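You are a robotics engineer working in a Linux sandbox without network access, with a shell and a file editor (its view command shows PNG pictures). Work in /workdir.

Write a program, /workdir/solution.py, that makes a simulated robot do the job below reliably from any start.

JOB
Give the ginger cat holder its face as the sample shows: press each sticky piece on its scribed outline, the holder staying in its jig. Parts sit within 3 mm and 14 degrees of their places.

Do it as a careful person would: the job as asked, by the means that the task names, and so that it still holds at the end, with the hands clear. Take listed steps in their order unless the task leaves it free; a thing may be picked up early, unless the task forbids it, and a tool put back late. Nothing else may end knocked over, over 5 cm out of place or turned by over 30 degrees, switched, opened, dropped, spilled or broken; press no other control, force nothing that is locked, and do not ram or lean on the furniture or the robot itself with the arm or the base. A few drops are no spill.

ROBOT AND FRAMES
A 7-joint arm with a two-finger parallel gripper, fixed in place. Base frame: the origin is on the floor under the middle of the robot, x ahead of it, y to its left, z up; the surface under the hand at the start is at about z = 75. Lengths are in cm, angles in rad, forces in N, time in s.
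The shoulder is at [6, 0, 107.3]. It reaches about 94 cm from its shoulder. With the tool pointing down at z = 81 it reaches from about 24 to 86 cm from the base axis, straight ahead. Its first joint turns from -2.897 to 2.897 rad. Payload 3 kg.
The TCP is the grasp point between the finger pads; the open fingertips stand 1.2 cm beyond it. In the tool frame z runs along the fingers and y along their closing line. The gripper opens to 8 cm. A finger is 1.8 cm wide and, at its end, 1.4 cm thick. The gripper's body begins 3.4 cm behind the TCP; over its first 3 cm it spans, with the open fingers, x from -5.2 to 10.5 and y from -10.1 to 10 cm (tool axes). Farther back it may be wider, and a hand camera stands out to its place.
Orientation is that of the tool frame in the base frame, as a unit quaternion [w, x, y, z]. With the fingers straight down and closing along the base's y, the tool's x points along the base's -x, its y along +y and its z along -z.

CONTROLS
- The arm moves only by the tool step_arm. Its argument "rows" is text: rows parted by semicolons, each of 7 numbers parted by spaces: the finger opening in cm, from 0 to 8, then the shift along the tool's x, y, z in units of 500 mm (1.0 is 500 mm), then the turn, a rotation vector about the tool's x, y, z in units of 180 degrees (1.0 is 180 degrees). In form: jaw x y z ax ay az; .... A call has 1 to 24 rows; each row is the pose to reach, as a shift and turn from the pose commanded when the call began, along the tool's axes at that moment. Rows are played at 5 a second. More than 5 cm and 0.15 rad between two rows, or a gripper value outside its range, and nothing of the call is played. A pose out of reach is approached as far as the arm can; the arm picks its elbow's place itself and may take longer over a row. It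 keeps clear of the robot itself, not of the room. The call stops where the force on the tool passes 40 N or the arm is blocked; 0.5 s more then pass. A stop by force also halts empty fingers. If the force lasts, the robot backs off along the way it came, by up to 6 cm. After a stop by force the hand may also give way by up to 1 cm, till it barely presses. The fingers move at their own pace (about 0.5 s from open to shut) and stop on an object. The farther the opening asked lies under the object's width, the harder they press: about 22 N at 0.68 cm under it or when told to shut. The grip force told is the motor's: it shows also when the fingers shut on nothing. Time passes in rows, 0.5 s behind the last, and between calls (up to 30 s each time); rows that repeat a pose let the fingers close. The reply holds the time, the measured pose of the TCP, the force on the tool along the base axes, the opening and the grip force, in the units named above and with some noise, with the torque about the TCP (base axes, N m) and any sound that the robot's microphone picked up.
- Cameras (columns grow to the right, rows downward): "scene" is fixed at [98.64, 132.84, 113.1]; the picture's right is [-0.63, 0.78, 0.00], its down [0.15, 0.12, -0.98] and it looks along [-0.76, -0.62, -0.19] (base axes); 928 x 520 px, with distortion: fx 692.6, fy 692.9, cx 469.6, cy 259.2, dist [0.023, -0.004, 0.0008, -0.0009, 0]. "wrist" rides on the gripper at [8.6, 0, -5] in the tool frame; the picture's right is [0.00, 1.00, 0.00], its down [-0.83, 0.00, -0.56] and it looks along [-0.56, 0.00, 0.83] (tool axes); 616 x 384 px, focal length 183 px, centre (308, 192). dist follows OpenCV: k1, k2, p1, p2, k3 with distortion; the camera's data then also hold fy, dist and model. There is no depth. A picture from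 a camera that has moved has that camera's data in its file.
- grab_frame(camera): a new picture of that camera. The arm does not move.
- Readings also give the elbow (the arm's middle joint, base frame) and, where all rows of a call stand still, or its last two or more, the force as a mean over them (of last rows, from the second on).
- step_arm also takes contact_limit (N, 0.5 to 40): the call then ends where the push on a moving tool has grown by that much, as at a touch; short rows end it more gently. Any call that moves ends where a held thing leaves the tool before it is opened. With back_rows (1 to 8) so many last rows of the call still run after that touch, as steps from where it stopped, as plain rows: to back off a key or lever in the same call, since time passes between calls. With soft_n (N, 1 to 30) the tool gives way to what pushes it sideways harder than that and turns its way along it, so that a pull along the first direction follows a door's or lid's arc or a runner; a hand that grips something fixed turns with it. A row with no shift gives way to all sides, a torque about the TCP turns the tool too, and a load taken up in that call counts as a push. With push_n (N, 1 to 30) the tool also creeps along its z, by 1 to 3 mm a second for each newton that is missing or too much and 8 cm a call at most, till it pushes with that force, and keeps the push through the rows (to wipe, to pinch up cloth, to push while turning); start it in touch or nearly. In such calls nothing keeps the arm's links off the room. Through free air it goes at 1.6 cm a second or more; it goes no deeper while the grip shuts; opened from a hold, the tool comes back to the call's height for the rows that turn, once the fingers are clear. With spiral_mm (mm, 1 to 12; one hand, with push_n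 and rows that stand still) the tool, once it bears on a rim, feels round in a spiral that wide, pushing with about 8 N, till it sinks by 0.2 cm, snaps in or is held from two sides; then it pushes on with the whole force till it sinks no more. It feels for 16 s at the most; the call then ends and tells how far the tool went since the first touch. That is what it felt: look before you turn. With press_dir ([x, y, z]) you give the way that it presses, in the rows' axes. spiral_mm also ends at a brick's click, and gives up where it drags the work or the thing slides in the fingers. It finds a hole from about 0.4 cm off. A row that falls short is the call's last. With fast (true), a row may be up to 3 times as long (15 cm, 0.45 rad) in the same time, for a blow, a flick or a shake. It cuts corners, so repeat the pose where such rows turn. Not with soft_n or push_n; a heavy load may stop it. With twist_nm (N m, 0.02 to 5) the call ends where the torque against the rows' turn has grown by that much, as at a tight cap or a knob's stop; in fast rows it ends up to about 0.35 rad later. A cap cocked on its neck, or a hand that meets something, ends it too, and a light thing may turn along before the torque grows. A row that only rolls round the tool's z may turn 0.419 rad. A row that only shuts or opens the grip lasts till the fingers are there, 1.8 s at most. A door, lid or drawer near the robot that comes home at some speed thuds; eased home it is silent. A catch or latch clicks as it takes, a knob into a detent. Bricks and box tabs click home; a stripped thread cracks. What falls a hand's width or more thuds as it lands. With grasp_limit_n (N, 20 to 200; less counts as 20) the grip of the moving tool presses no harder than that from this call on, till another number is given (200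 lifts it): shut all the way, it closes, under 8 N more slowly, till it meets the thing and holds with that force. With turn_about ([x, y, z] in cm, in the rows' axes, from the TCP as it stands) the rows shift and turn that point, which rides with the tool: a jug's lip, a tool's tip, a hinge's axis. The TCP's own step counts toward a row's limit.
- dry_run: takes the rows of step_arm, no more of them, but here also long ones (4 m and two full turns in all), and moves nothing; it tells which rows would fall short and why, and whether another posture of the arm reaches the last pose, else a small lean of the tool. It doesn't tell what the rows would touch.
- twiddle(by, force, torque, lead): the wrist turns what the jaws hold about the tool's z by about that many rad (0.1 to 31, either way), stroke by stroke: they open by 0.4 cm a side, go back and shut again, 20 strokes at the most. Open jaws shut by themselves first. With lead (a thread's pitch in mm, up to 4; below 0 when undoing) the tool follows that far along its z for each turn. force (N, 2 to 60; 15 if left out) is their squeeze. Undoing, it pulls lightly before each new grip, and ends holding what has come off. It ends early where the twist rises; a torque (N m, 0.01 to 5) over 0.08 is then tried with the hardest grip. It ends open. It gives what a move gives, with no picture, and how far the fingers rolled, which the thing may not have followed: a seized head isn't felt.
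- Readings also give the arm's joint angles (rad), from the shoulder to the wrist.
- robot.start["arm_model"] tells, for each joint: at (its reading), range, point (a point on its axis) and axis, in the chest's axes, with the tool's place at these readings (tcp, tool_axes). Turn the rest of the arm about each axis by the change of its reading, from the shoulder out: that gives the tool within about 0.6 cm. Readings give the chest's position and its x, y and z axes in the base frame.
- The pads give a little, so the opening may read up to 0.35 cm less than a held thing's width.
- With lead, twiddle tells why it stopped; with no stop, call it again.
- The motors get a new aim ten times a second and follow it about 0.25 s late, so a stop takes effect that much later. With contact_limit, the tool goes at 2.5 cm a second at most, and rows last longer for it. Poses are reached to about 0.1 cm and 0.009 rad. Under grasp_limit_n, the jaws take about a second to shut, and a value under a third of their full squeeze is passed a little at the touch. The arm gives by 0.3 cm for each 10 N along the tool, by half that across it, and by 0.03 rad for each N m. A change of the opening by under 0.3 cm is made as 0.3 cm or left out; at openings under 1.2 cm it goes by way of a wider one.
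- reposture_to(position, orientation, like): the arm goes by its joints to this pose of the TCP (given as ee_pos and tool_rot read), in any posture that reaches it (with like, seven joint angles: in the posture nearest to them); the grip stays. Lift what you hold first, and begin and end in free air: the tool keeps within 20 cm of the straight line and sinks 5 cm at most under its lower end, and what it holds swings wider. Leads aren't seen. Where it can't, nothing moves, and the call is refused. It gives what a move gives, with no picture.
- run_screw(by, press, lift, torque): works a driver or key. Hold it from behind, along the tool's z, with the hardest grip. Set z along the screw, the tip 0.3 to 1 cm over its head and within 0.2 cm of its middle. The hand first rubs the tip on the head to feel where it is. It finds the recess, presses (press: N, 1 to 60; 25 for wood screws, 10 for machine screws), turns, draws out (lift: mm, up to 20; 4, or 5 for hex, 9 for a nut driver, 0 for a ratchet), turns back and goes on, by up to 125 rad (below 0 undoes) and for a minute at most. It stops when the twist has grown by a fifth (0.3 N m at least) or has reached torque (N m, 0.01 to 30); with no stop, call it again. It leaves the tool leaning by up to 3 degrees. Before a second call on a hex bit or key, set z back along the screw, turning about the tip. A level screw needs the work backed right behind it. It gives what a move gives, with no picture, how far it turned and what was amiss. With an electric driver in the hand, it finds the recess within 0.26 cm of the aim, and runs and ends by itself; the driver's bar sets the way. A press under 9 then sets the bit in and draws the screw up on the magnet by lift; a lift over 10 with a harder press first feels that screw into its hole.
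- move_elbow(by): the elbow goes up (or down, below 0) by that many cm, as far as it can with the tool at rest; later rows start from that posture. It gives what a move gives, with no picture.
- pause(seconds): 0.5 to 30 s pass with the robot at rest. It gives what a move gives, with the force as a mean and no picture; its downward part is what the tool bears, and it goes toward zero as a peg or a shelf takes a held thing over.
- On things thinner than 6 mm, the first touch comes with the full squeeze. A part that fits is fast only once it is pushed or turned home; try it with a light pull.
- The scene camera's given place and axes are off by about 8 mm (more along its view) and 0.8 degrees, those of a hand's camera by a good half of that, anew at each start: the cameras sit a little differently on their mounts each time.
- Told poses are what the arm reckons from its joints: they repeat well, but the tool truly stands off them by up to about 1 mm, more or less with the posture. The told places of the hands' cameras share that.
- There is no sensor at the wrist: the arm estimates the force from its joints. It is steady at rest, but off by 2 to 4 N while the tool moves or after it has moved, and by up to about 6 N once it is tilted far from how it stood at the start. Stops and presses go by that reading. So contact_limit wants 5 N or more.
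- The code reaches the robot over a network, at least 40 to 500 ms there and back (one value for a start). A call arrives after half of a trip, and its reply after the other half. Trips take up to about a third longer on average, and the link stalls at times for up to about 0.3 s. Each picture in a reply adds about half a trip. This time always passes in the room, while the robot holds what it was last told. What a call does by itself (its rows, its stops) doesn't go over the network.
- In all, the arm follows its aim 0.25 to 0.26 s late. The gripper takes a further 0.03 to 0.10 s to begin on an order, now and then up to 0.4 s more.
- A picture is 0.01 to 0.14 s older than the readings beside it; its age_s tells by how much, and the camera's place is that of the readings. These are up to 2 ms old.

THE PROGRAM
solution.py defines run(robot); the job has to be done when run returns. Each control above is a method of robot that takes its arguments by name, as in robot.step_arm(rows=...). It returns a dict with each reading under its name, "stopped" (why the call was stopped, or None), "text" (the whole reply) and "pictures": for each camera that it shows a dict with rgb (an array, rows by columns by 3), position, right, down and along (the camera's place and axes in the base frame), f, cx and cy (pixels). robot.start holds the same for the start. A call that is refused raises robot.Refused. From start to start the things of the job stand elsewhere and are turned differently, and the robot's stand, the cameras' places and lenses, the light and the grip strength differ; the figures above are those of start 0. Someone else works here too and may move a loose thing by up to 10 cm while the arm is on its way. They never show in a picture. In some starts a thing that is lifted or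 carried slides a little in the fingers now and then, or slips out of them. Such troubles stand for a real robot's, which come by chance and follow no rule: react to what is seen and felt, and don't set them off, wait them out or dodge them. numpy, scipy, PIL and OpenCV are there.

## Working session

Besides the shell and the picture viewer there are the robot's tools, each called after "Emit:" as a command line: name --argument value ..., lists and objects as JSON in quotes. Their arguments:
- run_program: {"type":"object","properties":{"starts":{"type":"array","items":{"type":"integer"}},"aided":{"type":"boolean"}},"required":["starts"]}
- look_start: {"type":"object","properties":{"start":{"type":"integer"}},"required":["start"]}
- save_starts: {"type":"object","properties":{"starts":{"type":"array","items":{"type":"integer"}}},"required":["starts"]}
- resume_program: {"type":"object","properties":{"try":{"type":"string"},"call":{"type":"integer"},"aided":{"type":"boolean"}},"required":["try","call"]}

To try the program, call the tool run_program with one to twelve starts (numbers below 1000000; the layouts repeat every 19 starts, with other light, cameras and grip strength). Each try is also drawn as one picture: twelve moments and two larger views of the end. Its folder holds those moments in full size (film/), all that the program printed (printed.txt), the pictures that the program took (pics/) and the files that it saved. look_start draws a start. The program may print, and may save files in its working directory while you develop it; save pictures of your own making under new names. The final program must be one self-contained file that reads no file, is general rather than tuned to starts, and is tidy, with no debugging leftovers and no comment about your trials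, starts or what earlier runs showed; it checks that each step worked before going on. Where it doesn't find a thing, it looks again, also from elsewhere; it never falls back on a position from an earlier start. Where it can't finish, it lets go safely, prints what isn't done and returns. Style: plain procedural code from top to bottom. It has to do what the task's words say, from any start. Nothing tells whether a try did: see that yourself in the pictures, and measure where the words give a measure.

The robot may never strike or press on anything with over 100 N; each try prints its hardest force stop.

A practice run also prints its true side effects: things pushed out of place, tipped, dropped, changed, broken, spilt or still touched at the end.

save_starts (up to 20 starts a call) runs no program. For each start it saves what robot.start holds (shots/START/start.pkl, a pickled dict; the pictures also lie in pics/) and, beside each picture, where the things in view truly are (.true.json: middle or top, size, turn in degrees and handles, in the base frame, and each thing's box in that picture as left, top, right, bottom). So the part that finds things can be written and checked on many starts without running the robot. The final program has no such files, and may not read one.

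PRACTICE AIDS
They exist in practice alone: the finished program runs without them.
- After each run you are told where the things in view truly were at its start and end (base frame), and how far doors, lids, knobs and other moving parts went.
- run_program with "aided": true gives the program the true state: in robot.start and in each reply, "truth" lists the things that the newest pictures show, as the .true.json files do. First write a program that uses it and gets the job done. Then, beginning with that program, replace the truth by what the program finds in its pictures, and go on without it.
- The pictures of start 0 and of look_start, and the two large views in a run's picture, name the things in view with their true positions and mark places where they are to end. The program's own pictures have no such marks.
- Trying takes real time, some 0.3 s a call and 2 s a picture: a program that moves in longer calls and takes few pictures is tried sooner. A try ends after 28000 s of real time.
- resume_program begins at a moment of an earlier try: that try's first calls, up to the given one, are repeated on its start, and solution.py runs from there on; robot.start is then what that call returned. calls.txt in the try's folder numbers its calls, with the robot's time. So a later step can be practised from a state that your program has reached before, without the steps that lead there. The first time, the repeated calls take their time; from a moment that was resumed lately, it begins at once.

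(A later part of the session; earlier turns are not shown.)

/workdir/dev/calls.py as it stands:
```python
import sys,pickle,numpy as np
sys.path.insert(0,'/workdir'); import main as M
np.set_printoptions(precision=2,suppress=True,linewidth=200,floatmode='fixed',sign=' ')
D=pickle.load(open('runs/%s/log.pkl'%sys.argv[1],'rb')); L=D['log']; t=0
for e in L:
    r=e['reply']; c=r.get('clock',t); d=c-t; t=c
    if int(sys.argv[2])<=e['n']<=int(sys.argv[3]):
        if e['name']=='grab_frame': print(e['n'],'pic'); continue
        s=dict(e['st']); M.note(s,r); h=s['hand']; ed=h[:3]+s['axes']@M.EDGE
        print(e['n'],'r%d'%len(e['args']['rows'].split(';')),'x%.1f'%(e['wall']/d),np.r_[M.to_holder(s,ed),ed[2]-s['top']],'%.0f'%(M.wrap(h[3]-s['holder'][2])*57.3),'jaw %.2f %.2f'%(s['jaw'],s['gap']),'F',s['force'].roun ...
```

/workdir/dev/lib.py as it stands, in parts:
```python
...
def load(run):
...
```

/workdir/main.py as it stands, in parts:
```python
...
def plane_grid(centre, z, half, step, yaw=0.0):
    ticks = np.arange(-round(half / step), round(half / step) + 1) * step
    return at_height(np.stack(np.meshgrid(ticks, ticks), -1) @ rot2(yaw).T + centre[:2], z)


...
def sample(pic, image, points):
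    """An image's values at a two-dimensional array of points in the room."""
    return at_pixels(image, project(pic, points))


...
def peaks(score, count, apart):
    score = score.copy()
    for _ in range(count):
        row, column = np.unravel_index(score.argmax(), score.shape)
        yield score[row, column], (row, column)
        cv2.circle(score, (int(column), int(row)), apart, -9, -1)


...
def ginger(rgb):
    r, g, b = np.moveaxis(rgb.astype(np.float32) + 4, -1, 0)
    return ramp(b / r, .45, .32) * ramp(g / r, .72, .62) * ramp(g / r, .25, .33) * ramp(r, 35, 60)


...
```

Emit:
run_program --starts '[100,101,102,103,104,105,106,107,108,109,110,111]'

```text
start 100: the program ran to its end; ended at 58 s after 35 calls; force stops 0; side effects: none; picture: runs/024_start100/film.png
truly, at the start (base frame, cm): nose patch middle [23.5, 75.4, 76.6], turned -7.0 degrees; eye patch middle [19.9, 75.9, 76.6], turned -7.0 degrees; eye patch middle [27.0, 75.0, 76.6], turned -7.0 degrees; ear patch middle [21.1, 71.1, 76.6], turned -7.0 degrees; ear patch middle [25.9, 70.5, 76.6], turned -7.0 degrees; cream whisker middle [18.7, 65.7, 76.6], turned 83.0 degrees; cream whisker middle [22.2, 65.3, 76.6], turned 83.0 degrees; cream whisker middle [25.8, 64.9, 76.6], turned 83.0 degrees; cream whisker middle [29.4, 64.4, 76.6], turned 83.0 degrees; patch rest middle [24.6, 69.7, 75.7], turned -7.0 degrees; ginger cat holder middle [7.2, 65.9, 76.0], turned 0.0 degrees; steel jig plate middle [7.2, 66.0, 75.5], turned 0.0 degrees
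truly, at the end (base frame, cm): nose patch middle [23.5, 75.4, 76.6], turned -7.0 degrees; eye patch middle [19.9, 75.9, 76.6], turned -7.0 degrees; eye patch middle [27.0, 75.0, 76.6], turned -7.0 degrees; ear patch middle [21.1, 71.1, 76.6], turned -7.0 degrees; ear patch middle [24.5, 67.5, 75.7], turned -151.0 degrees; cream whisker middle [18.7, 65.7, 76.6], turned 83.0 degrees; cream whisker middle [22.2, 65.3, 76.6], turned 83.0 degrees; cream whisker middle [25.8, 64.9, 76.6], turned 83.0 degrees; cream whisker middle [29.4, 64.4, 76.6], turned 83.0 degrees; patch rest middle [24.6, 69.6, 75.7], turned -7.0 degrees; leather patch middle [10.6, 78.7, 75.4], turned -164.0 degrees; leather patch middle [10.4, 78.7, 75.6], turned -165.0 degrees; leather patch middle [10.6, 78.7, 75.2], turned -163.0 degrees; leather patch middle [10.2, 78.8, 75.3], turned -166.0 degrees; ginger cat holder middle [7.2, 65.9, 76.0], turned 0.0 degrees; steel jig plate middle [7.2, 66.0, 75.5], turned 0.0 degrees
STOP 30 stopped in row 4: the held thing left the tool; the commande
Stopped: the arm was stopped on its way
Not done: left ear, left eye, lower left whisker, upper left whisker, nose, right ear, right eye, lower right whisker, upper right whisker
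wall 48 {'search_pieces': 1, 'measure_piece': 1, 'pick': 1, 'lay': 0, 'press': 0, 'track_holder': 0}
errors

start 101: the program ran to its end; ended at 336 s after 189 calls; force stops 0; side effects: none; picture: runs/024_start101/film.png
truly, at the start (base frame, cm): nose patch middle [23.1, 68.4, 76.6], turned 4.0 degrees; eye patch middle [19.5, 68.3, 76.6], turned 4.0 degrees; eye patch middle [26.6, 68.8, 76.6], turned 4.0 degrees; ear patch middle [21.6, 63.8, 76.6], turned 4.0 degrees; ear patch middle [26.4, 64.1, 76.6], turned 4.0 degrees; cream whisker middle [20.2, 58.1, 76.6], turned 94.0 degrees; cream whisker middle [23.8, 58.3, 76.6], turned 94.0 degrees; cream whisker middle [27.4, 58.6, 76.6], turned 94.0 degrees; cream whisker middle [31.0, 58.9, 76.6], turned 94.0 degrees
truly, at the end (base frame, cm): nose patch middle [7.3, 59.4, 76.4], turned 0.0 degrees; eye patch middle [5.4, 61.5, 76.4], turned -1.0 degrees; eye patch middle [9.1, 61.6, 76.4], turned 0.0 degrees; ear patch middle [3.3, 63.7, 76.4], turned 14.0 degrees; ear patch middle [11.3, 63.6, 76.4], turned -14.0 degrees; cream whisker middle [4.5, 58.0, 76.4], turned -166.0 degrees; cream whisker middle [4.2, 59.8, 76.4], turned 169.0 degrees; cream whisker middle [9.9, 58.0, 76.4], turned 167.0 degrees; cream whisker middle [10.2, 59.7, 76.4], turned 10.0 degrees; ginger cat holder middle [7.2, 60.8, 76.0], turned 0.0 degrees; steel jig plate middle [7.2, 61.0, 75.5], turned 0.0 degrees; leather patch middle [10.4, 73.7, 75.6], turned -165.0 degrees; leather patch middle [10.6, 73.7, 75.4], turned -164.0 degrees; leather patch middle [10.2, 73.8, 75.3], turned -166.0 degrees; leather patch middle [10.6, 73.7, 75.2], turned -163.0 degrees; sample middle [-6.2, 60.2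, 79.9], turned 0.0 degrees
All nine pieces are pressed on their outlines.
wall 865 {'search_pieces': 1, 'measure_piece': 9, 'pick': 9, 'lay': 0, 'press': 9, 'track_holder': 0}
errors 0.39 0.09 0.27 0.25 0.38 0.49 0.33 0.15 0.16

start 102: the program ran to its end; ended at 289 s after 187 calls; force stops 0; side effects: none; picture: runs/024_start102/film.png
truly, at the start (base frame, cm): nose patch middle [63.3, 44.0, 76.6], turned -53.0 degrees; eye patch middle [61.2, 46.9, 76.6], turned -53.0 degrees; eye patch middle [65.5, 41.1, 76.6], turned -53.0 degrees; ear patch middle [58.6, 42.7, 76.6], turned -53.0 degrees; ear patch middle [61.5, 38.8, 76.6], turned -53.0 degrees; cream whisker middle [53.1, 40.8, 76.6], turned 37.0 degrees; cream whisker middle [55.2, 37.9, 76.6], turned 37.0 degrees; cream whisker middle [57.4, 35.0, 76.6], turned 37.0 degrees; cream whisker middle [59.5, 32.1, 76.6], turned 37.0 degrees; patch rest middle [60.0, 39.2, 75.7], turned -53.0 degrees; ginger cat holder middle [44.6, 48.6, 76.0], turned -45.0 degrees; steel jig plate middle [44.7, 48.6, 75.5], turned -45.0 degrees
truly, at the end (base frame, cm): nose patch middle [43.5, 47.6, 76.4], turned -45.0 degrees; eye patch middle [43.7, 50.3, 76.4], turned -43.0 degrees; eye patch middle [46.3, 47.8, 76.4], turned -42.0 degrees; ear patch middle [43.8, 53.3, 76.4], turned -31.0 degrees; ear patch middle [49.3, 47.7, 76.4], turned -59.0 degrees; cream whisker middle [41.6, 49.9, 76.4], turned 126.0 degrees; cream whisker middle [40.6, 48.5, 76.4], turned 149.0 degrees; cream whisker middle [44.5, 44.6, 76.4], turned 121.0 degrees; cream whisker middle [45.8, 45.6, 76.4], turned -33.0 degrees; ginger cat holder middle [44.6, 48.6, 76.0], turned -45.0 degrees; steel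 jig plate middle [44.7, 48.7, 75.5], turned -45.0 degrees; leather patch middle [55.9, 55.4, 75.6], turned 150.0 degrees; leather patch middle [56.0, 55.3, 75.4], turned 151.0 degrees; leather patch middle [55.8, 55.6, 75.3], turned 149.0 degrees; leather patch middle [56.0, 55.3, 75.2], turned 152.0 degrees; sample middle [34.6, 57.5, 79.9], turned -45.0 degrees
All nine pieces are pressed on their outlines.
wall 333 {'search_pieces': 1, 'measure_piece': 9, 'pick': 9, 'lay': 0, 'press': 9, 'track_holder': 0}
errors 0.30 0.01 0.28 0.21 0.11 0.30 0.14 0.22 0.16

start 103: the program ran to its end; ended at 353 s after 194 calls; force stops 0; side effects: none; picture: runs/024_start103/film.png
truly, at the start (base frame, cm): nose patch middle [18.0, 66.4, 76.6], turned -4.0 degrees; eye patch middle [14.4, 66.7, 76.6], turned -4.0 degrees; eye patch middle [21.6, 66.2, 76.6], turned -4.0 degrees; ear patch middle [15.9, 62.0, 76.6], turned -4.0 degrees; ear patch middle [20.7, 61.6, 76.6], turned -4.0 degrees; cream whisker middle [13.7, 56.5, 76.6], turned 86.0 degrees; cream whisker middle [17.3, 56.3, 76.6], turned 86.0 degrees; cream whisker middle [20.9, 56.0, 76.6], turned 86.0 degrees; cream whisker middle [24.5, 55.8, 76.6], turned 86.0 degrees; sample middle [-11.2, 55.2, 79.9], turned 0.0 degrees; ginger cat holder middle [2.2, 55.9, 76.0], turned 0.0 degrees; steel jig plate middle [2.2, 56.0, 75.5], turned 0.0 degrees; brown whisker middle [-20.4, 59.4, 75.6], turned 164.0 degrees; brown whisker middle [-20.6, 61.3, 75.6], turned 28.0 degrees; leather patch middle [5.4, 68.7, 75.6], turned -165.0 degrees; memo pad middle [-10.6, 68.8, 75.4], turned -134.0 degrees
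truly, at the end (base frame, cm): nose patch middle [2.2, 54.4, 76.4], turned 0.0 degrees; eye patch middle [0.3, 56.5, 76.4], turned 1.0 degrees; eye patch middle [3.9, 56.5, 76.4], turned 1.0 degrees; ear patch middle [6.2, 58.6, 76.4], turned -14.0 degrees; ear patch middle [-1.7, 58.5, 76.4], turned 14.0 degrees; cream whisker middle [-0.7, 53.0, 76.4], turned -166.0 degrees; cream whisker middle [-0.9, 54.8, 76.4], turned 172.0 degrees; cream whisker middle [5.0, 53.0, 76.4], turned 166.0 degrees; cream whisker middle [5.3, 54.6, 76.4], turned 12.0 degrees; ginger cat holder middle [2.2, 55.8, 76.0], turned 0.0 degrees; steel jig plate middle [2.2, 56.0, 75.5], turned 0.0 degrees; leather patch middle [5.4, 68.7, 75.6], turned -165.0 degrees; leather patch middle [5.6, 68.7, 75.4], turned -164.0 degrees; leather patch middle [5.2, 68.8, 75.3], turned -166.0 degrees; leather patch middle [5.6, 68.7, 75.2], turned -163.0 degrees; sample middle [-11.2, 55.2, 79.9], turned 0.0 degrees
All nine pieces are pressed on their outlines.
wall 297 {'search_pieces': 1, 'measure_piece': 9, 'pick': 9, 'lay': 0, 'press': 9, 'track_holder': 0}
errors 0.10 0.28 0.49 0.43 0.09 0.22 0.30 0.03 0.46

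start 104: the program ran to its end; ended at 340 s after 187 calls; force stops 0; side effects: none; picture: runs/024_start104/film.png
truly, at the start (base frame, cm): nose patch middle [58.2, 41.5, 76.6], turned -45.0 degrees; eye patch middle [55.7, 44.1, 76.6], turned -45.0 degrees; eye patch middle [60.8, 39.0, 76.6], turned -45.0 degrees; ear patch middle [53.7, 39.5, 76.6], turned -45.0 degrees; ear patch middle [57.1, 36.1, 76.6], turned -45.0 degrees; cream whisker middle [48.5, 36.8, 76.6], turned 45.0 degrees; cream whisker middle [51.0, 34.3, 76.6], turned 45.0 degrees; cream whisker middle [53.6, 31.8, 76.6], turned 45.0 degrees; cream whisker middle [56.1, 29.2, 76.6], turned 45.0 degrees; ginger cat holder middle [41.1, 45.1, 76.0], turned -45.0 degrees; steel jig plate middle [41.2, 45.1, 75.5], turned -45.0 degrees; patch rest middle [55.6, 36.3, 75.7], turned -45.0 degrees; sample middle [31.1, 54.0, 79.9], turned -45.0 degrees; leather patch middle [52.3, 51.8, 75.6], turned 150.0 degrees; leather patch middle [52.5, 51.7, 75.4], turned 151.0 degrees; leather patch middle [52.5, 51.7, 75.2], turned 152.0 degrees
truly, at the end (base frame, cm): nose patch middle [40.1, 44.1, 76.4], turned -46.0 degrees; eye patch middle [40.2, 46.7, 76.4], turned -45.0 degrees; eye patch middle [42.9, 44.3, 76.4], turned -45.0 degrees; ear patch middle [40.3, 49.8, 76.4], turned -30.0 degrees; ear patch middle [45.8, 44.3, 76.4], turned -58.0 degrees; cream whisker middle [37.2, 45.1, 76.4], turned 149.0 degrees; cream whisker middle [38.1, 46.3, 76.4], turned 125.0 degrees; cream whisker middle [41.0, 41.0, 76.4], turned 122.0 degrees; cream whisker middle [42.4, 42.1, 76.4], turned -33.0 degrees; ginger cat holder middle [41.1, 45.1, 76.0], turned -45.0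 degrees; steel jig plate middle [41.2, 45.1, 75.5], turned -45.0 degrees; leather patch middle [52.3, 51.8, 75.6], turned 150.0 degrees; leather patch middle [52.5, 51.7, 75.4], turned 151.0 degrees; leather patch middle [52.3, 52.1, 75.3], turned 149.0 degrees; leather patch middle [52.5, 51.7, 75.2], turned 152.0 degrees; leather patch middle [52.3, 52.0, 75.1], turned 150.0 degrees
All nine pieces are pressed on their outlines.
wall 294 {'search_pieces': 1, 'measure_piece': 9, 'pick': 9, 'lay': 0, 'press': 9, 'track_holder': 0}
errors 0.27 0.34 0.18 0.20 0.17 0.22 0.16 0.38 0.16

start 105: the program ran to its end; ended at 363 s after 215 calls; force stops 0; side effects: none; picture: runs/024_start105/film.png
truly, at the start (base frame, cm): nose patch middle [23.3, 63.2, 76.6], turned 3.0 degrees; eye patch middle [19.7, 63.1, 76.6], turned 3.0 degrees; eye patch middle [26.9, 63.5, 76.6], turned 3.0 degrees; ear patch middle [21.7, 58.6, 76.6], turned 3.0 degrees; ear patch middle [26.5, 58.8, 76.6], turned 3.0 degrees; cream whisker middle [20.2, 52.9, 76.6], turned 93.0 degrees; cream whisker middle [23.8, 53.1, 76.6], turned 93.0 degrees; cream whisker middle [27.4, 53.3, 76.6], turned 93.0 degrees; cream whisker middle [31.0, 53.5, 76.6], turned 93.0 degrees; patch rest middle [25.4, 57.8, 75.7], turned 3.0 degrees; folded faux leather middle [52.1, 69.3, 75.8], its own corners [[55.8, 84.3, 76.1], [71.7, 85.2, 75.4], [71.6, 54.5, 75.5], [72.0, 54.5, 76.1]], 59% lying open; faux leather sheet middle [52.6, 69.2, 75.3], its own corners [[71.2, 83.4, 75.3], [33.6, 84.3, 75.3], [34.2, 54.5, 75.3], [71.2, 54.5, 75.3]], 100% lying open; faux leather sheet middle [52.4, 69.2, 75.1], its own corners [[71.2, 83.3, 75.1], [33.3, 84.6, 75.1], [34.0, 54.5,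 75.1], [71.2, 54.5, 75.1]], 100% lying open; folded leather liner sheet middle [53.4, 69.9, 75.9], its own corners [[72.0, 84.9, 75.8], [71.7, 85.0, 75.7], [71.6, 54.5, 75.7], [72.0, 54.5, 75.9]], 52% lying open; ginger cat holder middle [7.2, 55.9, 76.0], turned 0.0 degrees; steel jig plate middle [7.2, 56.0, 75.5], turned 0.0 degrees
truly, at the end (base frame, cm): nose patch middle [7.2, 54.5, 76.4], turned 1.0 degrees; eye patch middle [5.4, 56.6, 76.4], turned -4.0 degrees; eye patch middle [8.9, 56.7, 76.4], turned 4.0 degrees; ear patch middle [3.1, 58.6, 76.4], turned 15.0 degrees; ear patch middle [11.1, 58.7, 76.4], turned -13.0 degrees; cream whisker middle [4.4, 53.1, 76.4], turned -165.0 degrees; cream whisker middle [4.2, 54.7, 76.4], turned 169.0 degrees; cream whisker middle [9.9, 53.2, 76.4], turned 167.0 degrees; cream whisker middle [10.2, 54.9, 76.4], turned 11.0 degrees; ginger cat holder middle [7.2, 55.9, 76.0], turned 1.0 degrees; steel jig plate middle [7.2, 56.0, 75.5], turned 0.0 degrees; leather patch middle [10.4, 68.7, 75.6], turned -165.0 degrees; leather patch middle [10.6, 68.7, 75.4], turned -164.0 degrees; leather patch middle [10.2, 68.8, 75.3], turned -166.0 degrees; leather patch middle [10.6, 68.7, 75.2], turned -163.0 degrees; sample middle [-6.2, 55.2, 79.9], turned 0.0 degrees
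STOP 48 stopped in row 9: the held thing left the tool; the commande
STOP 117 stopped in row 3: the held thing left the tool; the commande
All nine pieces are pressed on their outlines.
wall 308 {'search_pieces': 3, 'measure_piece': 11, 'pick': 11, 'lay': 2, 'press': 9, 'track_holder': 0}
errors 0.20 0.15 0.21 0.20 0.16 0.18 0.19 0.15 0.37

start 106: the program ran to its end; ended at 310 s after 195 calls; force stops 0; side effects: none; picture: runs/024_start106/film.png
truly, at the start (base frame, cm): nose patch middle [22.9, 66.5, 76.6], turned 2.0 degrees; eye patch middle [19.3, 66.5, 76.6], turned 2.0 degrees; eye patch middle [26.5, 66.7, 76.6], turned 2.0 degrees; ear patch middle [21.3, 61.9, 76.6], turned 2.0 degrees; ear patch middle [26.1, 62.1, 76.6], turned 2.0 degrees; cream whisker middle [19.6, 56.3, 76.6], turned 92.0 degrees; cream whisker middle [23.2, 56.4, 76.6], turned 92.0 degrees; cream whisker middle [26.8, 56.5, 76.6], turned 92.0 degrees; cream whisker middle [30.4, 56.6, 76.6], turned 92.0 degrees
truly, at the end (base frame, cm): nose patch middle [7.3, 54.5, 76.4], turned 0.0 degrees; eye patch middle [9.1, 56.5, 76.4], turned 1.0 degrees; eye patch middle [5.5, 56.5, 76.4], turned 2.0 degrees; ear patch middle [3.3, 58.7, 76.4], turned 14.0 degrees; ear patch middle [11.3, 58.6, 76.4], turned -15.0 degrees; cream whisker middle [4.5, 53.0, 76.4], turned -166.0 degrees; cream whisker middle [4.3, 54.7, 76.4], turned 169.0 degrees; cream whisker middle [10.1, 53.0, 76.4], turned 166.0 degrees; cream whisker middle [10.3, 54.7, 76.4], turned 10.0 degrees; ginger cat holder middle [7.3, 55.8, 76.0], turned 0.0 degrees; steel jig plate middle [7.2, 56.0, 75.5], turned 0.0 degrees; leather patch middle [10.4, 68.7, 75.6], turned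 -165.0 degrees; leather patch middle [10.5, 68.7, 75.4], turned -164.0 degrees; leather patch middle [10.1, 68.8, 75.3], turned -166.0 degrees; leather patch middle [10.5, 68.7, 75.2], turned -163.0 degrees; sample middle [-6.2, 55.1, 79.9], turned 0.0 degrees
All nine pieces are pressed on their outlines.
wall 270 {'search_pieces': 1, 'measure_piece': 9, 'pick': 9, 'lay': 0, 'press': 9, 'track_holder': 0}
errors 0.65 0.12 0.14 0.33 0.14 0.44 0.22 0.19 0.31

start 107: the program ran to its end; ended at 286 s after 186 calls; force stops 0; side effects: none; picture: runs/024_start107/film.png
truly, at the start (base frame, cm): nose patch middle [33.4, 65.1, 76.6], turned -1.0 degrees; eye patch middle [29.8, 65.3, 76.6], turned -1.0 degrees; eye patch middle [37.0, 65.2, 76.6], turned -1.0 degrees; ear patch middle [31.5, 60.6, 76.6], turned -1.0 degrees; ear patch middle [36.3, 60.5, 76.6], turned -1.0 degrees; cream whisker middle [29.6, 55.1, 76.6], turned 89.0 degrees; cream whisker middle [33.2, 55.0, 76.6], turned 89.0 degrees; cream whisker middle [36.8, 55.0, 76.6], turned 89.0 degrees; cream whisker middle [40.4, 54.9, 76.6], turned 89.0 degrees; patch rest middle [35.1, 59.6, 75.7], turned -1.0 degrees
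truly, at the end (base frame, cm): nose patch middle [17.1, 54.4, 76.4], turned -1.0 degrees; eye patch middle [15.4, 56.6, 76.4], turned -1.0 degrees; eye patch middle [18.9, 56.5, 76.4], turned -1.0 degrees; ear patch middle [13.3, 58.6, 76.4], turned 13.0 degrees; ear patch middle [21.1, 58.6, 76.4], turned -14.0 degrees; cream whisker middle [14.3, 53.0, 76.4], turned -166.0 degrees; cream whisker middle [14.1, 54.7, 76.4], turned 170.0 degrees; cream whisker middle [19.9, 53.0, 76.4], turned 166.0 degrees; cream whisker middle [20.1, 54.6, 76.4], turned 12.0 degrees; ginger cat holder middle [17.1, 55.8, 76.0], turned 0.0 degrees; steel jig plate middle [17.2, 56.0, 75.5], turned 0.0 degrees; leather patch middle [20.4, 68.7, 75.6], turned -165.0 degrees; leather patch middle [20.5, 68.7, 75.4], turned -164.0 degrees; leather patch middle [20.1, 68.8, 75.3], turned -166.0 degrees; leather patch middle [20.2, 68.7, 75.1], turned -165.0 degrees; sample middle [3.8, 55.1, 79.9], turned 0.0 degrees
All nine pieces are pressed on their outlines.
wall 267 {'search_pieces': 1, 'measure_piece': 9, 'pick': 9, 'lay': 0, 'press': 9, 'track_holder': 0}
errors 0.42 0.17 0.17 0.22 0.10 0.26 0.05 0.15 0.26

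start 108: the program ran to its end; ended at 334 s after 197 calls; force stops 0; side effects: none; picture: runs/024_start108/film.png
truly, at the start (base frame, cm): nose patch middle [67.2, -13.2, 76.6], turned -93.0 degrees; eye patch middle [67.4, -9.6, 76.6], turned -93.0 degrees; eye patch middle [67.1, -16.8, 76.6], turned -93.0 degrees; ear patch middle [62.7, -11.2, 76.6], turned -93.0 degrees; ear patch middle [62.5, -16.0, 76.6], turned -93.0 degrees; cream whisker middle [57.3, -9.1, 76.6], turned -3.0 degrees; cream whisker middle [57.1, -12.7, 76.6], turned -3.0 degrees; cream whisker middle [56.9, -16.3, 76.6], turned -3.0 degrees; cream whisker middle [56.7, -19.9, 76.6], turned -3.0 degrees; patch rest middle [61.6, -14.7, 75.7], turned -93.0 degrees; ginger cat holder middle [55.9, 2.8, 76.0], turned -90.0 degrees; steel jig plate middle [56.0, 2.8, 75.5], turned -90.0 degrees; sample middle [55.1, 16.2, 79.9], turned -90.0 degrees
truly, at the end (base frame, cm): nose patch middle [54.5, 2.9, 76.4], turned -90.0 degrees; eye patch middle [56.5, 4.7, 76.4], turned -88.0 degrees; eye patch middle [56.5, 1.0, 76.4], turned -88.0 degrees; ear patch middle [58.6, 6.8, 76.4], turned -76.0 degrees; ear patch middle [58.6, -1.1, 76.4], turned -104.0 degrees; cream whisker middle [53.0, 5.6, 76.4], turned 109.0 degrees; cream whisker middle [54.6, 5.9, 76.4], turned 79.0 degrees; cream whisker middle [53.0, 0.2, 76.4], turned 76.0 degrees; cream whisker middle [54.7, -0.1, 76.4], turned -81.0 degrees; ginger cat holder middle [55.8, 2.9, 76.0], turned -90.0 degrees; steel jig plate middle [56.0, 2.8, 75.5], turned -90.0 degrees; leather patch middle [68.7, -0.3, 75.6], turned 105.0 degrees; leather patch middle [68.7, -0.5, 75.4], turned 107.0 degrees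; leather patch middle [68.8, -0.1, 75.3], turned 104.0 degrees; leather patch middle [68.7, -0.5, 75.2], turned 107.0 degrees; sample middle [55.1, 16.2, 79.9], turned -90.0 degrees
All nine pieces are pressed on their outlines.
wall 318 {'search_pieces': 1, 'measure_piece': 9, 'pick': 9, 'lay': 0, 'press': 10, 'track_holder': 0}
errors 0.29 0.14 0.37 0.16 0.26 0.26 0.28 0.18 0.38

start 109: the program ran to its end; ended at 355 s after 209 calls; force stops 1, the hardest at 40 N; side effects: none; picture: runs/024_start109/film.png
truly, at the start (base frame, cm): nose patch middle [27.7, 74.3, 76.6], turned 3.0 degrees; eye patch middle [24.1, 74.2, 76.6], turned 3.0 degrees; eye patch middle [31.3, 74.6, 76.6], turned 3.0 degrees; ear patch middle [26.1, 69.7, 76.6], turned 3.0 degrees; ear patch middle [30.9, 69.9, 76.6], turned 3.0 degrees; cream whisker middle [24.6, 64.0, 76.6], turned 93.0 degrees; cream whisker middle [28.2, 64.2, 76.6], turned 93.0 degrees; cream whisker middle [31.8, 64.4, 76.6], turned 93.0 degrees; cream whisker middle [35.4, 64.6, 76.6], turned 93.0 degrees; ginger cat holder middle [12.2, 65.9, 76.0], turned 0.0 degrees; steel jig plate middle [12.2, 66.0, 75.5], turned 0.0 degrees; patch rest middle [29.8, 68.9, 75.7], turned 3.0 degrees; sample middle [-1.2, 65.2, 79.9], turned 0.0 degrees
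truly, at the end (base frame, cm): nose patch middle [12.2, 64.5, 76.4], turned 0.0 degrees; eye patch middle [10.5, 66.5, 76.4], turned -18.0 degrees; eye patch middle [14.0, 66.4, 76.4], turned -1.0 degrees; ear patch middle [8.3, 68.7, 76.4], turned 14.0 degrees; ear patch middle [16.1, 68.7, 76.4], turned -14.0 degrees; cream whisker middle [9.5, 63.1, 76.4], turned -166.0 degrees; cream whisker middle [9.2, 64.8, 76.4], turned 173.0 degrees; cream whisker middle [15.0, 63.0, 76.4], turned 166.0 degrees; cream whisker middle [15.2, 64.7, 76.4], turned 12.0 degrees; ginger cat holder middle [12.2, 65.8, 76.0], turned 0.0 degrees; steel jig plate middle [12.2, 66.0, 75.5], turned 0.0 degrees; leather patch middle [15.4, 78.7, 75.6], turned -165.0 degrees; leather patch middle [15.6, 78.7, 75.4], turned -164.0 degrees; leather patch middle [15.2, 78.8, 75.3], turned -166.0 degrees; leather patch middle [15.6, 78.7, 75.2], turned -163.0 degrees; sample middle [-1.2, 65.2, 79.9], turned 0.0 degrees
STOP 117 stopped in row 1: the force on the tool passed its limit at 
All nine pieces are pressed on their outlines.
wall 358 {'search_pieces': 1, 'measure_piece': 9, 'pick': 10, 'lay': 0, 'press': 9, 'track_holder': 0}
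errors 0.41 0.18 0.26 0.41 0.22 0.43 0.18 0.22 0.12

start 110: the program ran to its end; ended at 336 s after 186 calls; force stops 0; side effects: none; picture: runs/024_start110/film.png
truly, at the start (base frame, cm): nose patch middle [18.4, 65.9, 76.6], turned -5.0 degrees; eye patch middle [14.8, 66.3, 76.6], turned -5.0 degrees; eye patch middle [22.0, 65.7, 76.6], turned -5.0 degrees; ear patch middle [16.2, 61.5, 76.6], turned -5.0 degrees; ear patch middle [21.0, 61.2, 76.6], turned -5.0 degrees; cream whisker middle [13.9, 56.1, 76.6], turned 85.0 degrees; cream whisker middle [17.5, 55.8, 76.6], turned 85.0 degrees; cream whisker middle [21.1, 55.5, 76.6], turned 85.0 degrees; cream whisker middle [24.7, 55.2, 76.6], turned 85.0 degrees; patch rest middle [19.7, 60.3, 75.7], turned -5.0 degrees; ginger cat holder middle [2.2, 55.9, 76.0], turned 0.0 degrees; steel jig plate middle [2.2, 56.0, 75.5], turned 0.0 degrees; leather patch middle [5.4, 68.7, 75.6], turned -165.0 degrees; leather patch middle [5.6, 68.7, 75.4], turned -164.0 degrees; leather patch middle [5.6, 68.7, 75.2], turned -163.0 degrees; leather patch middle [5.2, 68.8, 75.3], turned -166.0 degrees
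truly, at the end (base frame, cm): nose patch middle [2.2, 54.5, 76.4], turned 0.0 degrees; eye patch middle [0.5, 56.5, 76.4], turned 0.0 degrees; eye patch middle [4.1, 56.5, 76.4], turned 0.0 degrees; ear patch middle [-1.7, 58.6, 76.4], turned 14.0 degrees; ear patch middle [6.2, 58.7, 76.4], turned -14.0 degrees; cream whisker middle [-0.6, 53.0, 76.4], turned -166.0 degrees; cream whisker middle [-0.8, 54.7, 76.4], turned 172.0 degrees; cream whisker middle [5.1, 53.1, 76.4], turned 166.0 degrees; cream whisker middle [5.3, 54.7, 76.4], turned 9.0 degrees; ginger cat holder middle [2.3, 55.8, 76.0], turned 0.0 degrees; steel jig plate middle [2.2, 56.0, 75.5], turned 0.0 degrees; leather patch middle [5.4, 68.7, 75.6], turned -165.0 degrees; leather patch middle [5.6, 68.7, 75.4], turned -164.0 degrees; leather patch middle [5.2, 68.8, 75.3], turned -166.0 degrees; leather patch middle [5.6, 68.7, 75.2], turned -163.0 degrees; sample middle [-11.2, 55.2, 79.9], turned 0.0 degrees
All nine pieces are pressed on their outlines.
wall 281 {'search_pieces': 1, 'measure_piece': 9, 'pick': 9, 'lay': 0, 'press': 9, 'track_holder': 0}
errors 0.17 0.01 0.25 0.19 0.23 0.56 0.22 0.38 0.06

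start 111: the program ran to its end; ended at 27 s after 13 calls; force stops 0; side effects: none; picture: runs/024_start111/film.png
truly, at the start (base frame, cm): nose patch middle [18.6, 75.3, 76.6], turned -2.0 degrees; eye patch middle [15.0, 75.5, 76.6], turned -2.0 degrees; eye patch middle [22.2, 75.2, 76.6], turned -2.0 degrees; ear patch middle [16.7, 70.8, 76.6], turned -2.0 degrees; ear patch middle [21.5, 70.6, 76.6], turned -2.0 degrees; cream whisker middle [14.7, 65.3, 76.6], turned 88.0 degrees; cream whisker middle [18.3, 65.2, 76.6], turned 88.0 degrees; cream whisker middle [21.9, 65.0, 76.6], turned 88.0 degrees; cream whisker middle [25.5, 64.9, 76.6], turned 88.0 degrees; sample middle [-11.2, 65.1, 79.9], turned 0.0 degrees
truly, at the end (base frame, cm): nose patch middle [18.6, 75.3, 76.6], turned -2.0 degrees; eye patch middle [15.0, 75.5, 76.6], turned -2.0 degrees; eye patch middle [22.2, 75.2, 76.6], turned -2.0 degrees; ear patch middle [16.7, 70.8, 76.6], turned -2.0 degrees; ear patch middle [21.5, 70.6, 76.6], turned -2.0 degrees; cream whisker middle [14.7, 65.3, 76.6], turned 88.0 degrees; cream whisker middle [18.3, 65.2, 76.6], turned 88.0 degrees; cream whisker middle [21.9, 65.0, 76.6], turned 88.0 degrees; cream whisker middle [25.5, 64.9, 76.6], turned 88.0 degrees; sample middle [-11.2, 65.1, 79.9], turned 0.0 degrees; ginger cat holder middle [2.2, 65.9, 76.0], turned 0.0 degrees; steel jig plate middle [2.2, 66.0, 75.5], turned 0.0 degrees; brown whisker middle [-20.5, 69.4, 75.6], turned 164.0 degrees; brown cat holder middle [-23.0, 69.4, 75.3], turned -174.0 degrees; patch rest middle [20.2, 69.7, 75.7], turned -2.0 degrees; pattern sheet middle [-9.6, 78.8, 75.0], its own corners [[-9.9, 85.2, 75.2], [-15.7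, 80.6, 75.0], [-9.2, 72.3, 75.0], [-3.4, 76.9, 75.0]], 100% lying open
truly, parts that move: rivet press ram slides from 0 (shut) to 26 (open) mm: -0 at the start, -0 to -0 on the way, -0 at the end; rivet press lever turns from 0 (shut) to 55 (open) degrees: -0 at the start, -0 to -0 on the way, -0 at the end
Stopped: the ginger holder was not found
Not done: left ear, left eye, lower left whisker, upper left whisker, nose, right ear, right eye, lower right whisker, upper right whisker
wall 24 {'search_pieces': 0, 'measure_piece': 0, 'pick': 0, 'lay': 0, 'press': 0, 'track_holder': 0}
errors
```

```bash
cd /workdir; cat runs/024_start100/trace.txt | cut -c1-250; python dev/calls.py 024_start100 24 40; python - <<'E'
import pickle
L=pickle.load(open('runs/024_start100/log.pkl','rb'))['log']
print(L[29]['reply']['text']); print(L[29]['reply'].keys())
L=pickle.load(open('runs/024_start105/log.pkl','rb'))['log']
print(L[47]['reply']['text']);print(L[116]['reply']['text'])
E
echo; python dev/calls.py 024_start109 108 128; grep -n "STOP" -B4 -A5 runs/024_start109/trace.txt | cut -c1-200
```

```text
 13  19.3 calibrate True m[ 0.28  0.28  0.25  0.21 -0.32 -0.13] H[ 7.2  65.91  0.04] top 76.20 dev 0.02
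 19  29.9 calibrate True m[ 0.23  0.26  0.24  0.06 -0.21  0.05] H[ 7.21 65.92 -0.09] top 76.26 dev 0.01
 23  36.4 search_pieces (15 0) ear:[18.7  4.4 76.4] [13.9  5.  76.4] nose:[16.2  9.5 76.5] eye:[12.6 10.  76.4] [19.8  9.  76.5] whisker:[11.4 -0.2 76.5] [15.  -0.6 76.5] [18.6 -1.  76.6] [22.2 -1.5 76.6]
 25  41.2 measure_piece left ear [18.64  4.4  76.46 -7.01]
 28  46.5 pick [ 0.  20.   0.3  0.1] gap 1.26
STOP 30 stopped in row 4: the held thing left the tool; the commanded pose is now the measured one
 34  55.2 put_back PUT BACK
24 r13 x0.4 [ 12.49   5.06   3.30] -6 jaw 2.39 2.44 F [-1 -1  0] 
25 pic
26 r5 x0.4 [ 19.01   4.54   1.11] -7 jaw 2.39 2.44 F [ 1  1 -2] 
27 r4 x0.6 [ 18.95   4.55   0.10] -7 jaw 2.39 2.44 F [ 0  1 -2] 
28 r3 x0.8 [ 18.95   4.53   0.11] -7 jaw 1.09 1.26 F [ 0  1 -2] 
29 r2 x1.2 [ 18.96   4.53   1.32] -7 jaw 1.09 1.26 F [-1  1 -1] 
30 r12 x0.7 [ 12.21   4.06   1.42] -1 jaw 1.09 1.32 F [ 1  2 -1] STOP
31 r5 x0.4 [ 18.99   4.49   0.59] -7 jaw 1.09 1.09 F [ 1  0 -1] 
32 r5 x0.9 [ 18.94   4.62   0.13] -7 jaw 1.09 1.09 F [ 1  2  0] 
33 r3 x1.1 [ 18.94   4.61   0.13] -7 jaw 1.49 1.48 F [ 1  2 -1] 
34 r4 x0.5 [ 18.92   4.58   1.55] -7 jaw 1.49 1.48 F [ 0  0 -2] 
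35 r9 x0.5 [ 18.95   4.59  16.56] -7 jaw 1.49 1.48 F [ 0  0  1] 
clock: 49.0
ee_pos: [19.01, 69.96, 79.13]
tool_rot: [-0.003, 0.985, -0.006, -0.173]
force: [1.4, 1.5, -0.6]
moment: [0.01, 0.07, -0.19]
finger_gap: 1.32
grasp_force: 3.8
joint angles: [0.846, 1.056, 0.635, 1.391, -0.267, 0.93, -1.726]
elbow: [22.71, 26.28, 117.09]
joints allow a turn about the tool's z of: [4.189, -2.094]
chest position: [0.01, 0.0, 107.3]
chest axes: [[1.0, 0.0001, 0.0], [-0.0001, 1.0, 0.0], [0.0, 0.0, 1.0]]
stopped in row 4: the held thing left the tool; the commanded pose is now the measured one
dict_keys(['stopped', 'text', 'clock', 'ee_pos', 'tool_rot', 'force', 'moment', 'finger_gap', 'grasp_force', 'joint angles', 'elbow', "joints allow a turn about the tool's z of", 'chest position', 'chest axes', 'stopped in row 4', 'pictures'])
clock: 80.5
ee_pos: [5.3, 56.65, 78.13]
tool_rot: [0.0, 0.992, -0.13, 0.0]
force: [-0.7, -0.4, 0.4]
moment: [0.0, -0.07, 0.01]
finger_gap: 1.01
grasp_force: 0.1
joint angles: [1.084, 0.628, 0.464, 2.107, -0.55, 0.525, -0.923]
elbow: [14.18, 23.39, 128.51]
joints allow a turn about the tool's z of: [4.014, -2.967]
chest position: [0.0, 0.0, 107.29]
chest axes: [[1.0, 0.0, 0.0], [0.0, 1.0, 0.0], [0.0, 0.0, 1.0]]
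stopped in row 9: the held thing left the tool; the commanded pose is now the measured one
clock: 192.1
ee_pos: [17.58, 60.27, 79.06]
tool_rot: [0.001, 1.0, 0.02, 0.0]
force: [0.9, 1.6, 1.1]
moment: [0.14, 0.05, -0.14]
finger_gap: 0.67
grasp_force: 0.1
joint angles: [0.721, 0.796, 0.681, 1.908, -0.754, 0.716, -1.328]
elbow: [22.9, 21.69, 124.81]
joints allow a turn about the tool's z of: [4.538, -2.443]
chest position: [0.0, 0.0, 107.29]
chest axes: [[1.0, 0.0, 0.0], [0.0, 1.0, 0.0], [0.0, 0.0, 1.0]]
stopped in row 3: the held thing left the tool; the commanded pose is now the measured one

108 r5 x0.8 [ 0.95 -1.31  0.17] 0 jaw 0.71 0.94 F [-1  0  4] 
109 r3 x1.5 [ 0.96 -1.31  0.15] -0 jaw 1.36 1.33 F [-1  0  1] 
110 r6 x0.5 [ 1.04 -1.30  1.73] -0 jaw 1.36 1.33 F [-1  1 -1] 
111 pic
112 r15 x0.5 [-0.07  5.20  6.80] -90 jaw 8.00 8.00 F [ 0 -1  2] 
113 pic
114 r14 x0.5 [ 1.21 -1.28  0.99] -0 jaw 1.46 1.49 F [-1 -1  2] 
115 r3 x0.9 [ 1.20 -1.22  0.43] 0 jaw 1.46 1.49 F [ 0  0  2] 
116 r19 x0.7 [ 1.20 -1.19  0.01] -0 jaw 1.46 1.49 F [-1 -1  3] STOP
117 r3 x0.9 [ 1.20 -1.19  0.01] -0 jaw 0.71 0.98 F [-1 -3  6] STOP
118 pic
119 r9 x1.1 [ 1.10 -1.25  0.70] -0 jaw 0.71 0.92 F [ 0  1  0] 
120 pic
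121 r1 x0.7 [ 0.98 -1.40  0.61] -0 jaw 0.71 0.92 F [ 0  1  1] 
122 pic
123 r5 x0.7 [ 0.84 -1.34  0.08] 0 jaw 0.71 0.92 F [-1  0  2] 
124 r3 x6.2 [ 0.84 -1.35  0.08] 0 jaw 1.36 1.32 F [-1  0  2] 
125 r6 x6.7 [ 0.90 -1.42  1.66] 0 jaw 1.36 1.32 F [ 0  0  0] 
126 pic
127 r5 x8.2 [ 0.83 -1.13  0.83] -0 jaw 0.00 0.00 F [-1  0  2] 
128 r3 x10.0 [ 0.91 -1.22  0.41] -0 jaw 0.00 0.00 F [ 0  1  2] 
29-100 168.9 next_piece 0:0.38 1:0.17 2:0.25 3:0.40
30-104 174.8 pick [ 0.    0.    0.91 -0.03] gap 0.94
31-113 188.0 piece_as_laid [0.29 0.12] -0 H[12.26 65.8  -0.08]
32-113 188.0 plan_transfer (array([0.  , 0.  , 0.88, 0.  ]), 0, False)
33:STOP 117 stopped in row 1: the force on the tool passed its limit at 40 N (the readings are from af
34-120 199.6 pick [ 0.    0.    0.91 -0.01] gap 0.92
35-126 206.3 piece_as_laid [-0.    0.08] 1 H[12.31 65.87 -0.22]
36-130 215.7 press [ 1.02  0.18 14.99] 
37-130 215.7 mount_piece nose True lim 0.67
38-134 223.2 measure_piece right ear [18.73  4.   76.42  3.69]
```

```bash
cd /workdir; cat runs/024_start111/calls.txt | cut -c1-150; ls runs/024_start111/pics
```

```text
1 0.2 s grab_frame
2 4.9 s step_arm
3 6.5 s step_arm
4 9.8 s step_arm
5 10.2 s grab_frame
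6 13.2 s step_arm
7 15.7 s step_arm
8 17.0 s step_arm
9 17.3 s grab_frame
10 21.8 s step_arm
11 23.8 s step_arm
12 25.1 s step_arm
13 26.4 s step_arm
000_scene.json
000_scene.png
000_wrist.json
000_wrist.png
001_scene.json
001_scene.png
006_scene.json
006_scene.png
011_scene.json
011_scene.png
```

```bash
cd /workdir; python - <<'E'
import pickle,numpy as np
np.set_printoptions(precision=2,suppress=True,linewidth=200)
D=pickle.load(open('runs/024_start111/log.pkl','rb')); L=D['log']
print(D['start']['ee_pos'],D['start']['tool_rot'],D['start']['joint angles'])
for e in L:
    if e['name']=='step_arm':
        print(e['n'],len(e['args']['rows'].split(';')),e['reply']['ee_pos'],e['reply']['joint angles'],e['reply']['text'].split('\n')[-1][:200])
import main as M
for e in L:
    if e['name']=='grab_frame':
        p=e['reply']['pictures']['scene']
        g=M.plane_grid(np.zeros(2),76.2,88,.4)
        import cv2
        sc=cv2.blur(M.sample(p,M.ginger(p['rgb']),g),(17,17))
        print([(round(float(v),2),g[at][:2]) for v,at in M.peaks(sc,4,25)])
E
```

```text
[-20.92, 35.31, 106.87] [0.001, -0.001, 1.0, 0.0] [0.997, -0.709, 1.075, 2.367, 0.648, 1.239, 1.705]
2 15 [-2.55, 52.71, 101.44] [-0.073, -1.337, 1.339, 2.084, 1.251, 1.658, -0.386] chest axes: [[1.0, -0.0001, 0.0], [0.0001, 1.0, 0.0], [0.0, 0.0, 1.0]]
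3 24 [-4.52, 45.67, 101.35] [0.096, -1.539, 1.225, 2.29, 1.316, 1.808, -0.211] chest axes: [[1.0, 0.0001, 0.0], [-0.0001, 1.0, 0.0], [0.0, 0.0, 1.0]]
4 15 [-36.64, 56.24, 100.4] [-0.072, -1.337, 1.504, 1.377, 1.351, 1.674, -0.368] chest axes: [[1.0, 0.0, 0.0], [0.0, 1.0, 0.0], [0.0, 0.0, 1.0]]
6 13 [-10.88, 56.76, 100.21] [-0.117, -1.459, 1.344, 1.881, 1.393, 1.751, -0.079] chest axes: [[1.0, -0.0001, 0.0], [0.0001, 1.0, 0.0], [0.0, 0.0, 1.0]]
7 24 [-15.21, 33.72, 100.25] [0.661, -1.454, 1.21, 2.529, 1.215, 1.674, 0.82] chest axes: [[1.0, 0.0001, 0.0], [-0.0001, 1.0, 0.0], [0.0, 0.0, 1.0]]
8 24 [-15.22, 33.48, 100.25] [0.661, -1.454, 1.21, 2.522, 1.199, 1.684, 0.831] chest axes: [[1.0, 0.0, 0.0], [0.0, 1.0, 0.0], [0.0, 0.0, 1.0]]
10 18 [-1.41, 52.41, 100.12] [-0.098, -1.438, 1.323, 2.112, 1.328, 1.712, -1.223] chest axes: [[1.0, -0.0001, 0.0], [0.0001, 1.0, 0.0], [0.0, 0.0, 1.0]]
11 24 [-3.53, 44.69, 100.26] [0.068, -1.677, 1.204, 2.332, 1.389, 1.909, -1.037] chest axes: [[1.0, 0.0001, 0.0], [-0.0001, 1.0, 0.0], [0.0, 0.0, 1.0]]
12 24 [-3.52, 44.69, 100.24] [0.066, -1.676, 1.206, 2.33, 1.389, 1.911, -1.038] chest axes: [[1.0, 0.0, 0.0], [0.0, 1.0, 0.0], [0.0, 0.0, 1.0]]
13 2 [-3.52, 44.69, 100.24] [0.066, -1.676, 1.206, 2.33, 1.389, 1.911, -1.038] chest axes: [[1.0, 0.0, 0.0], [0.0, 1.0, 0.0], [0.0, 0.0, 1.0]]
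[(0.98, array([ 1.2, 64.8])), (0.35, array([-45.6, -82.8])), (0.14, array([-70.,  88.])), (0.13, array([-51.2, -18.4]))]
[(0.98, array([ 1.2, 64.8])), (0.35, array([-47.2, -87.6])), (0.28, array([-43.2, -78.4])), (0.15, array([-70.,  88.]))]
[(0.98, array([ 1.2, 64.8])), (0.39, array([-47.2, -88. ])), (0.24, array([-43.2, -78.8])), (0.15, array([-44.8, -10.4]))]
```

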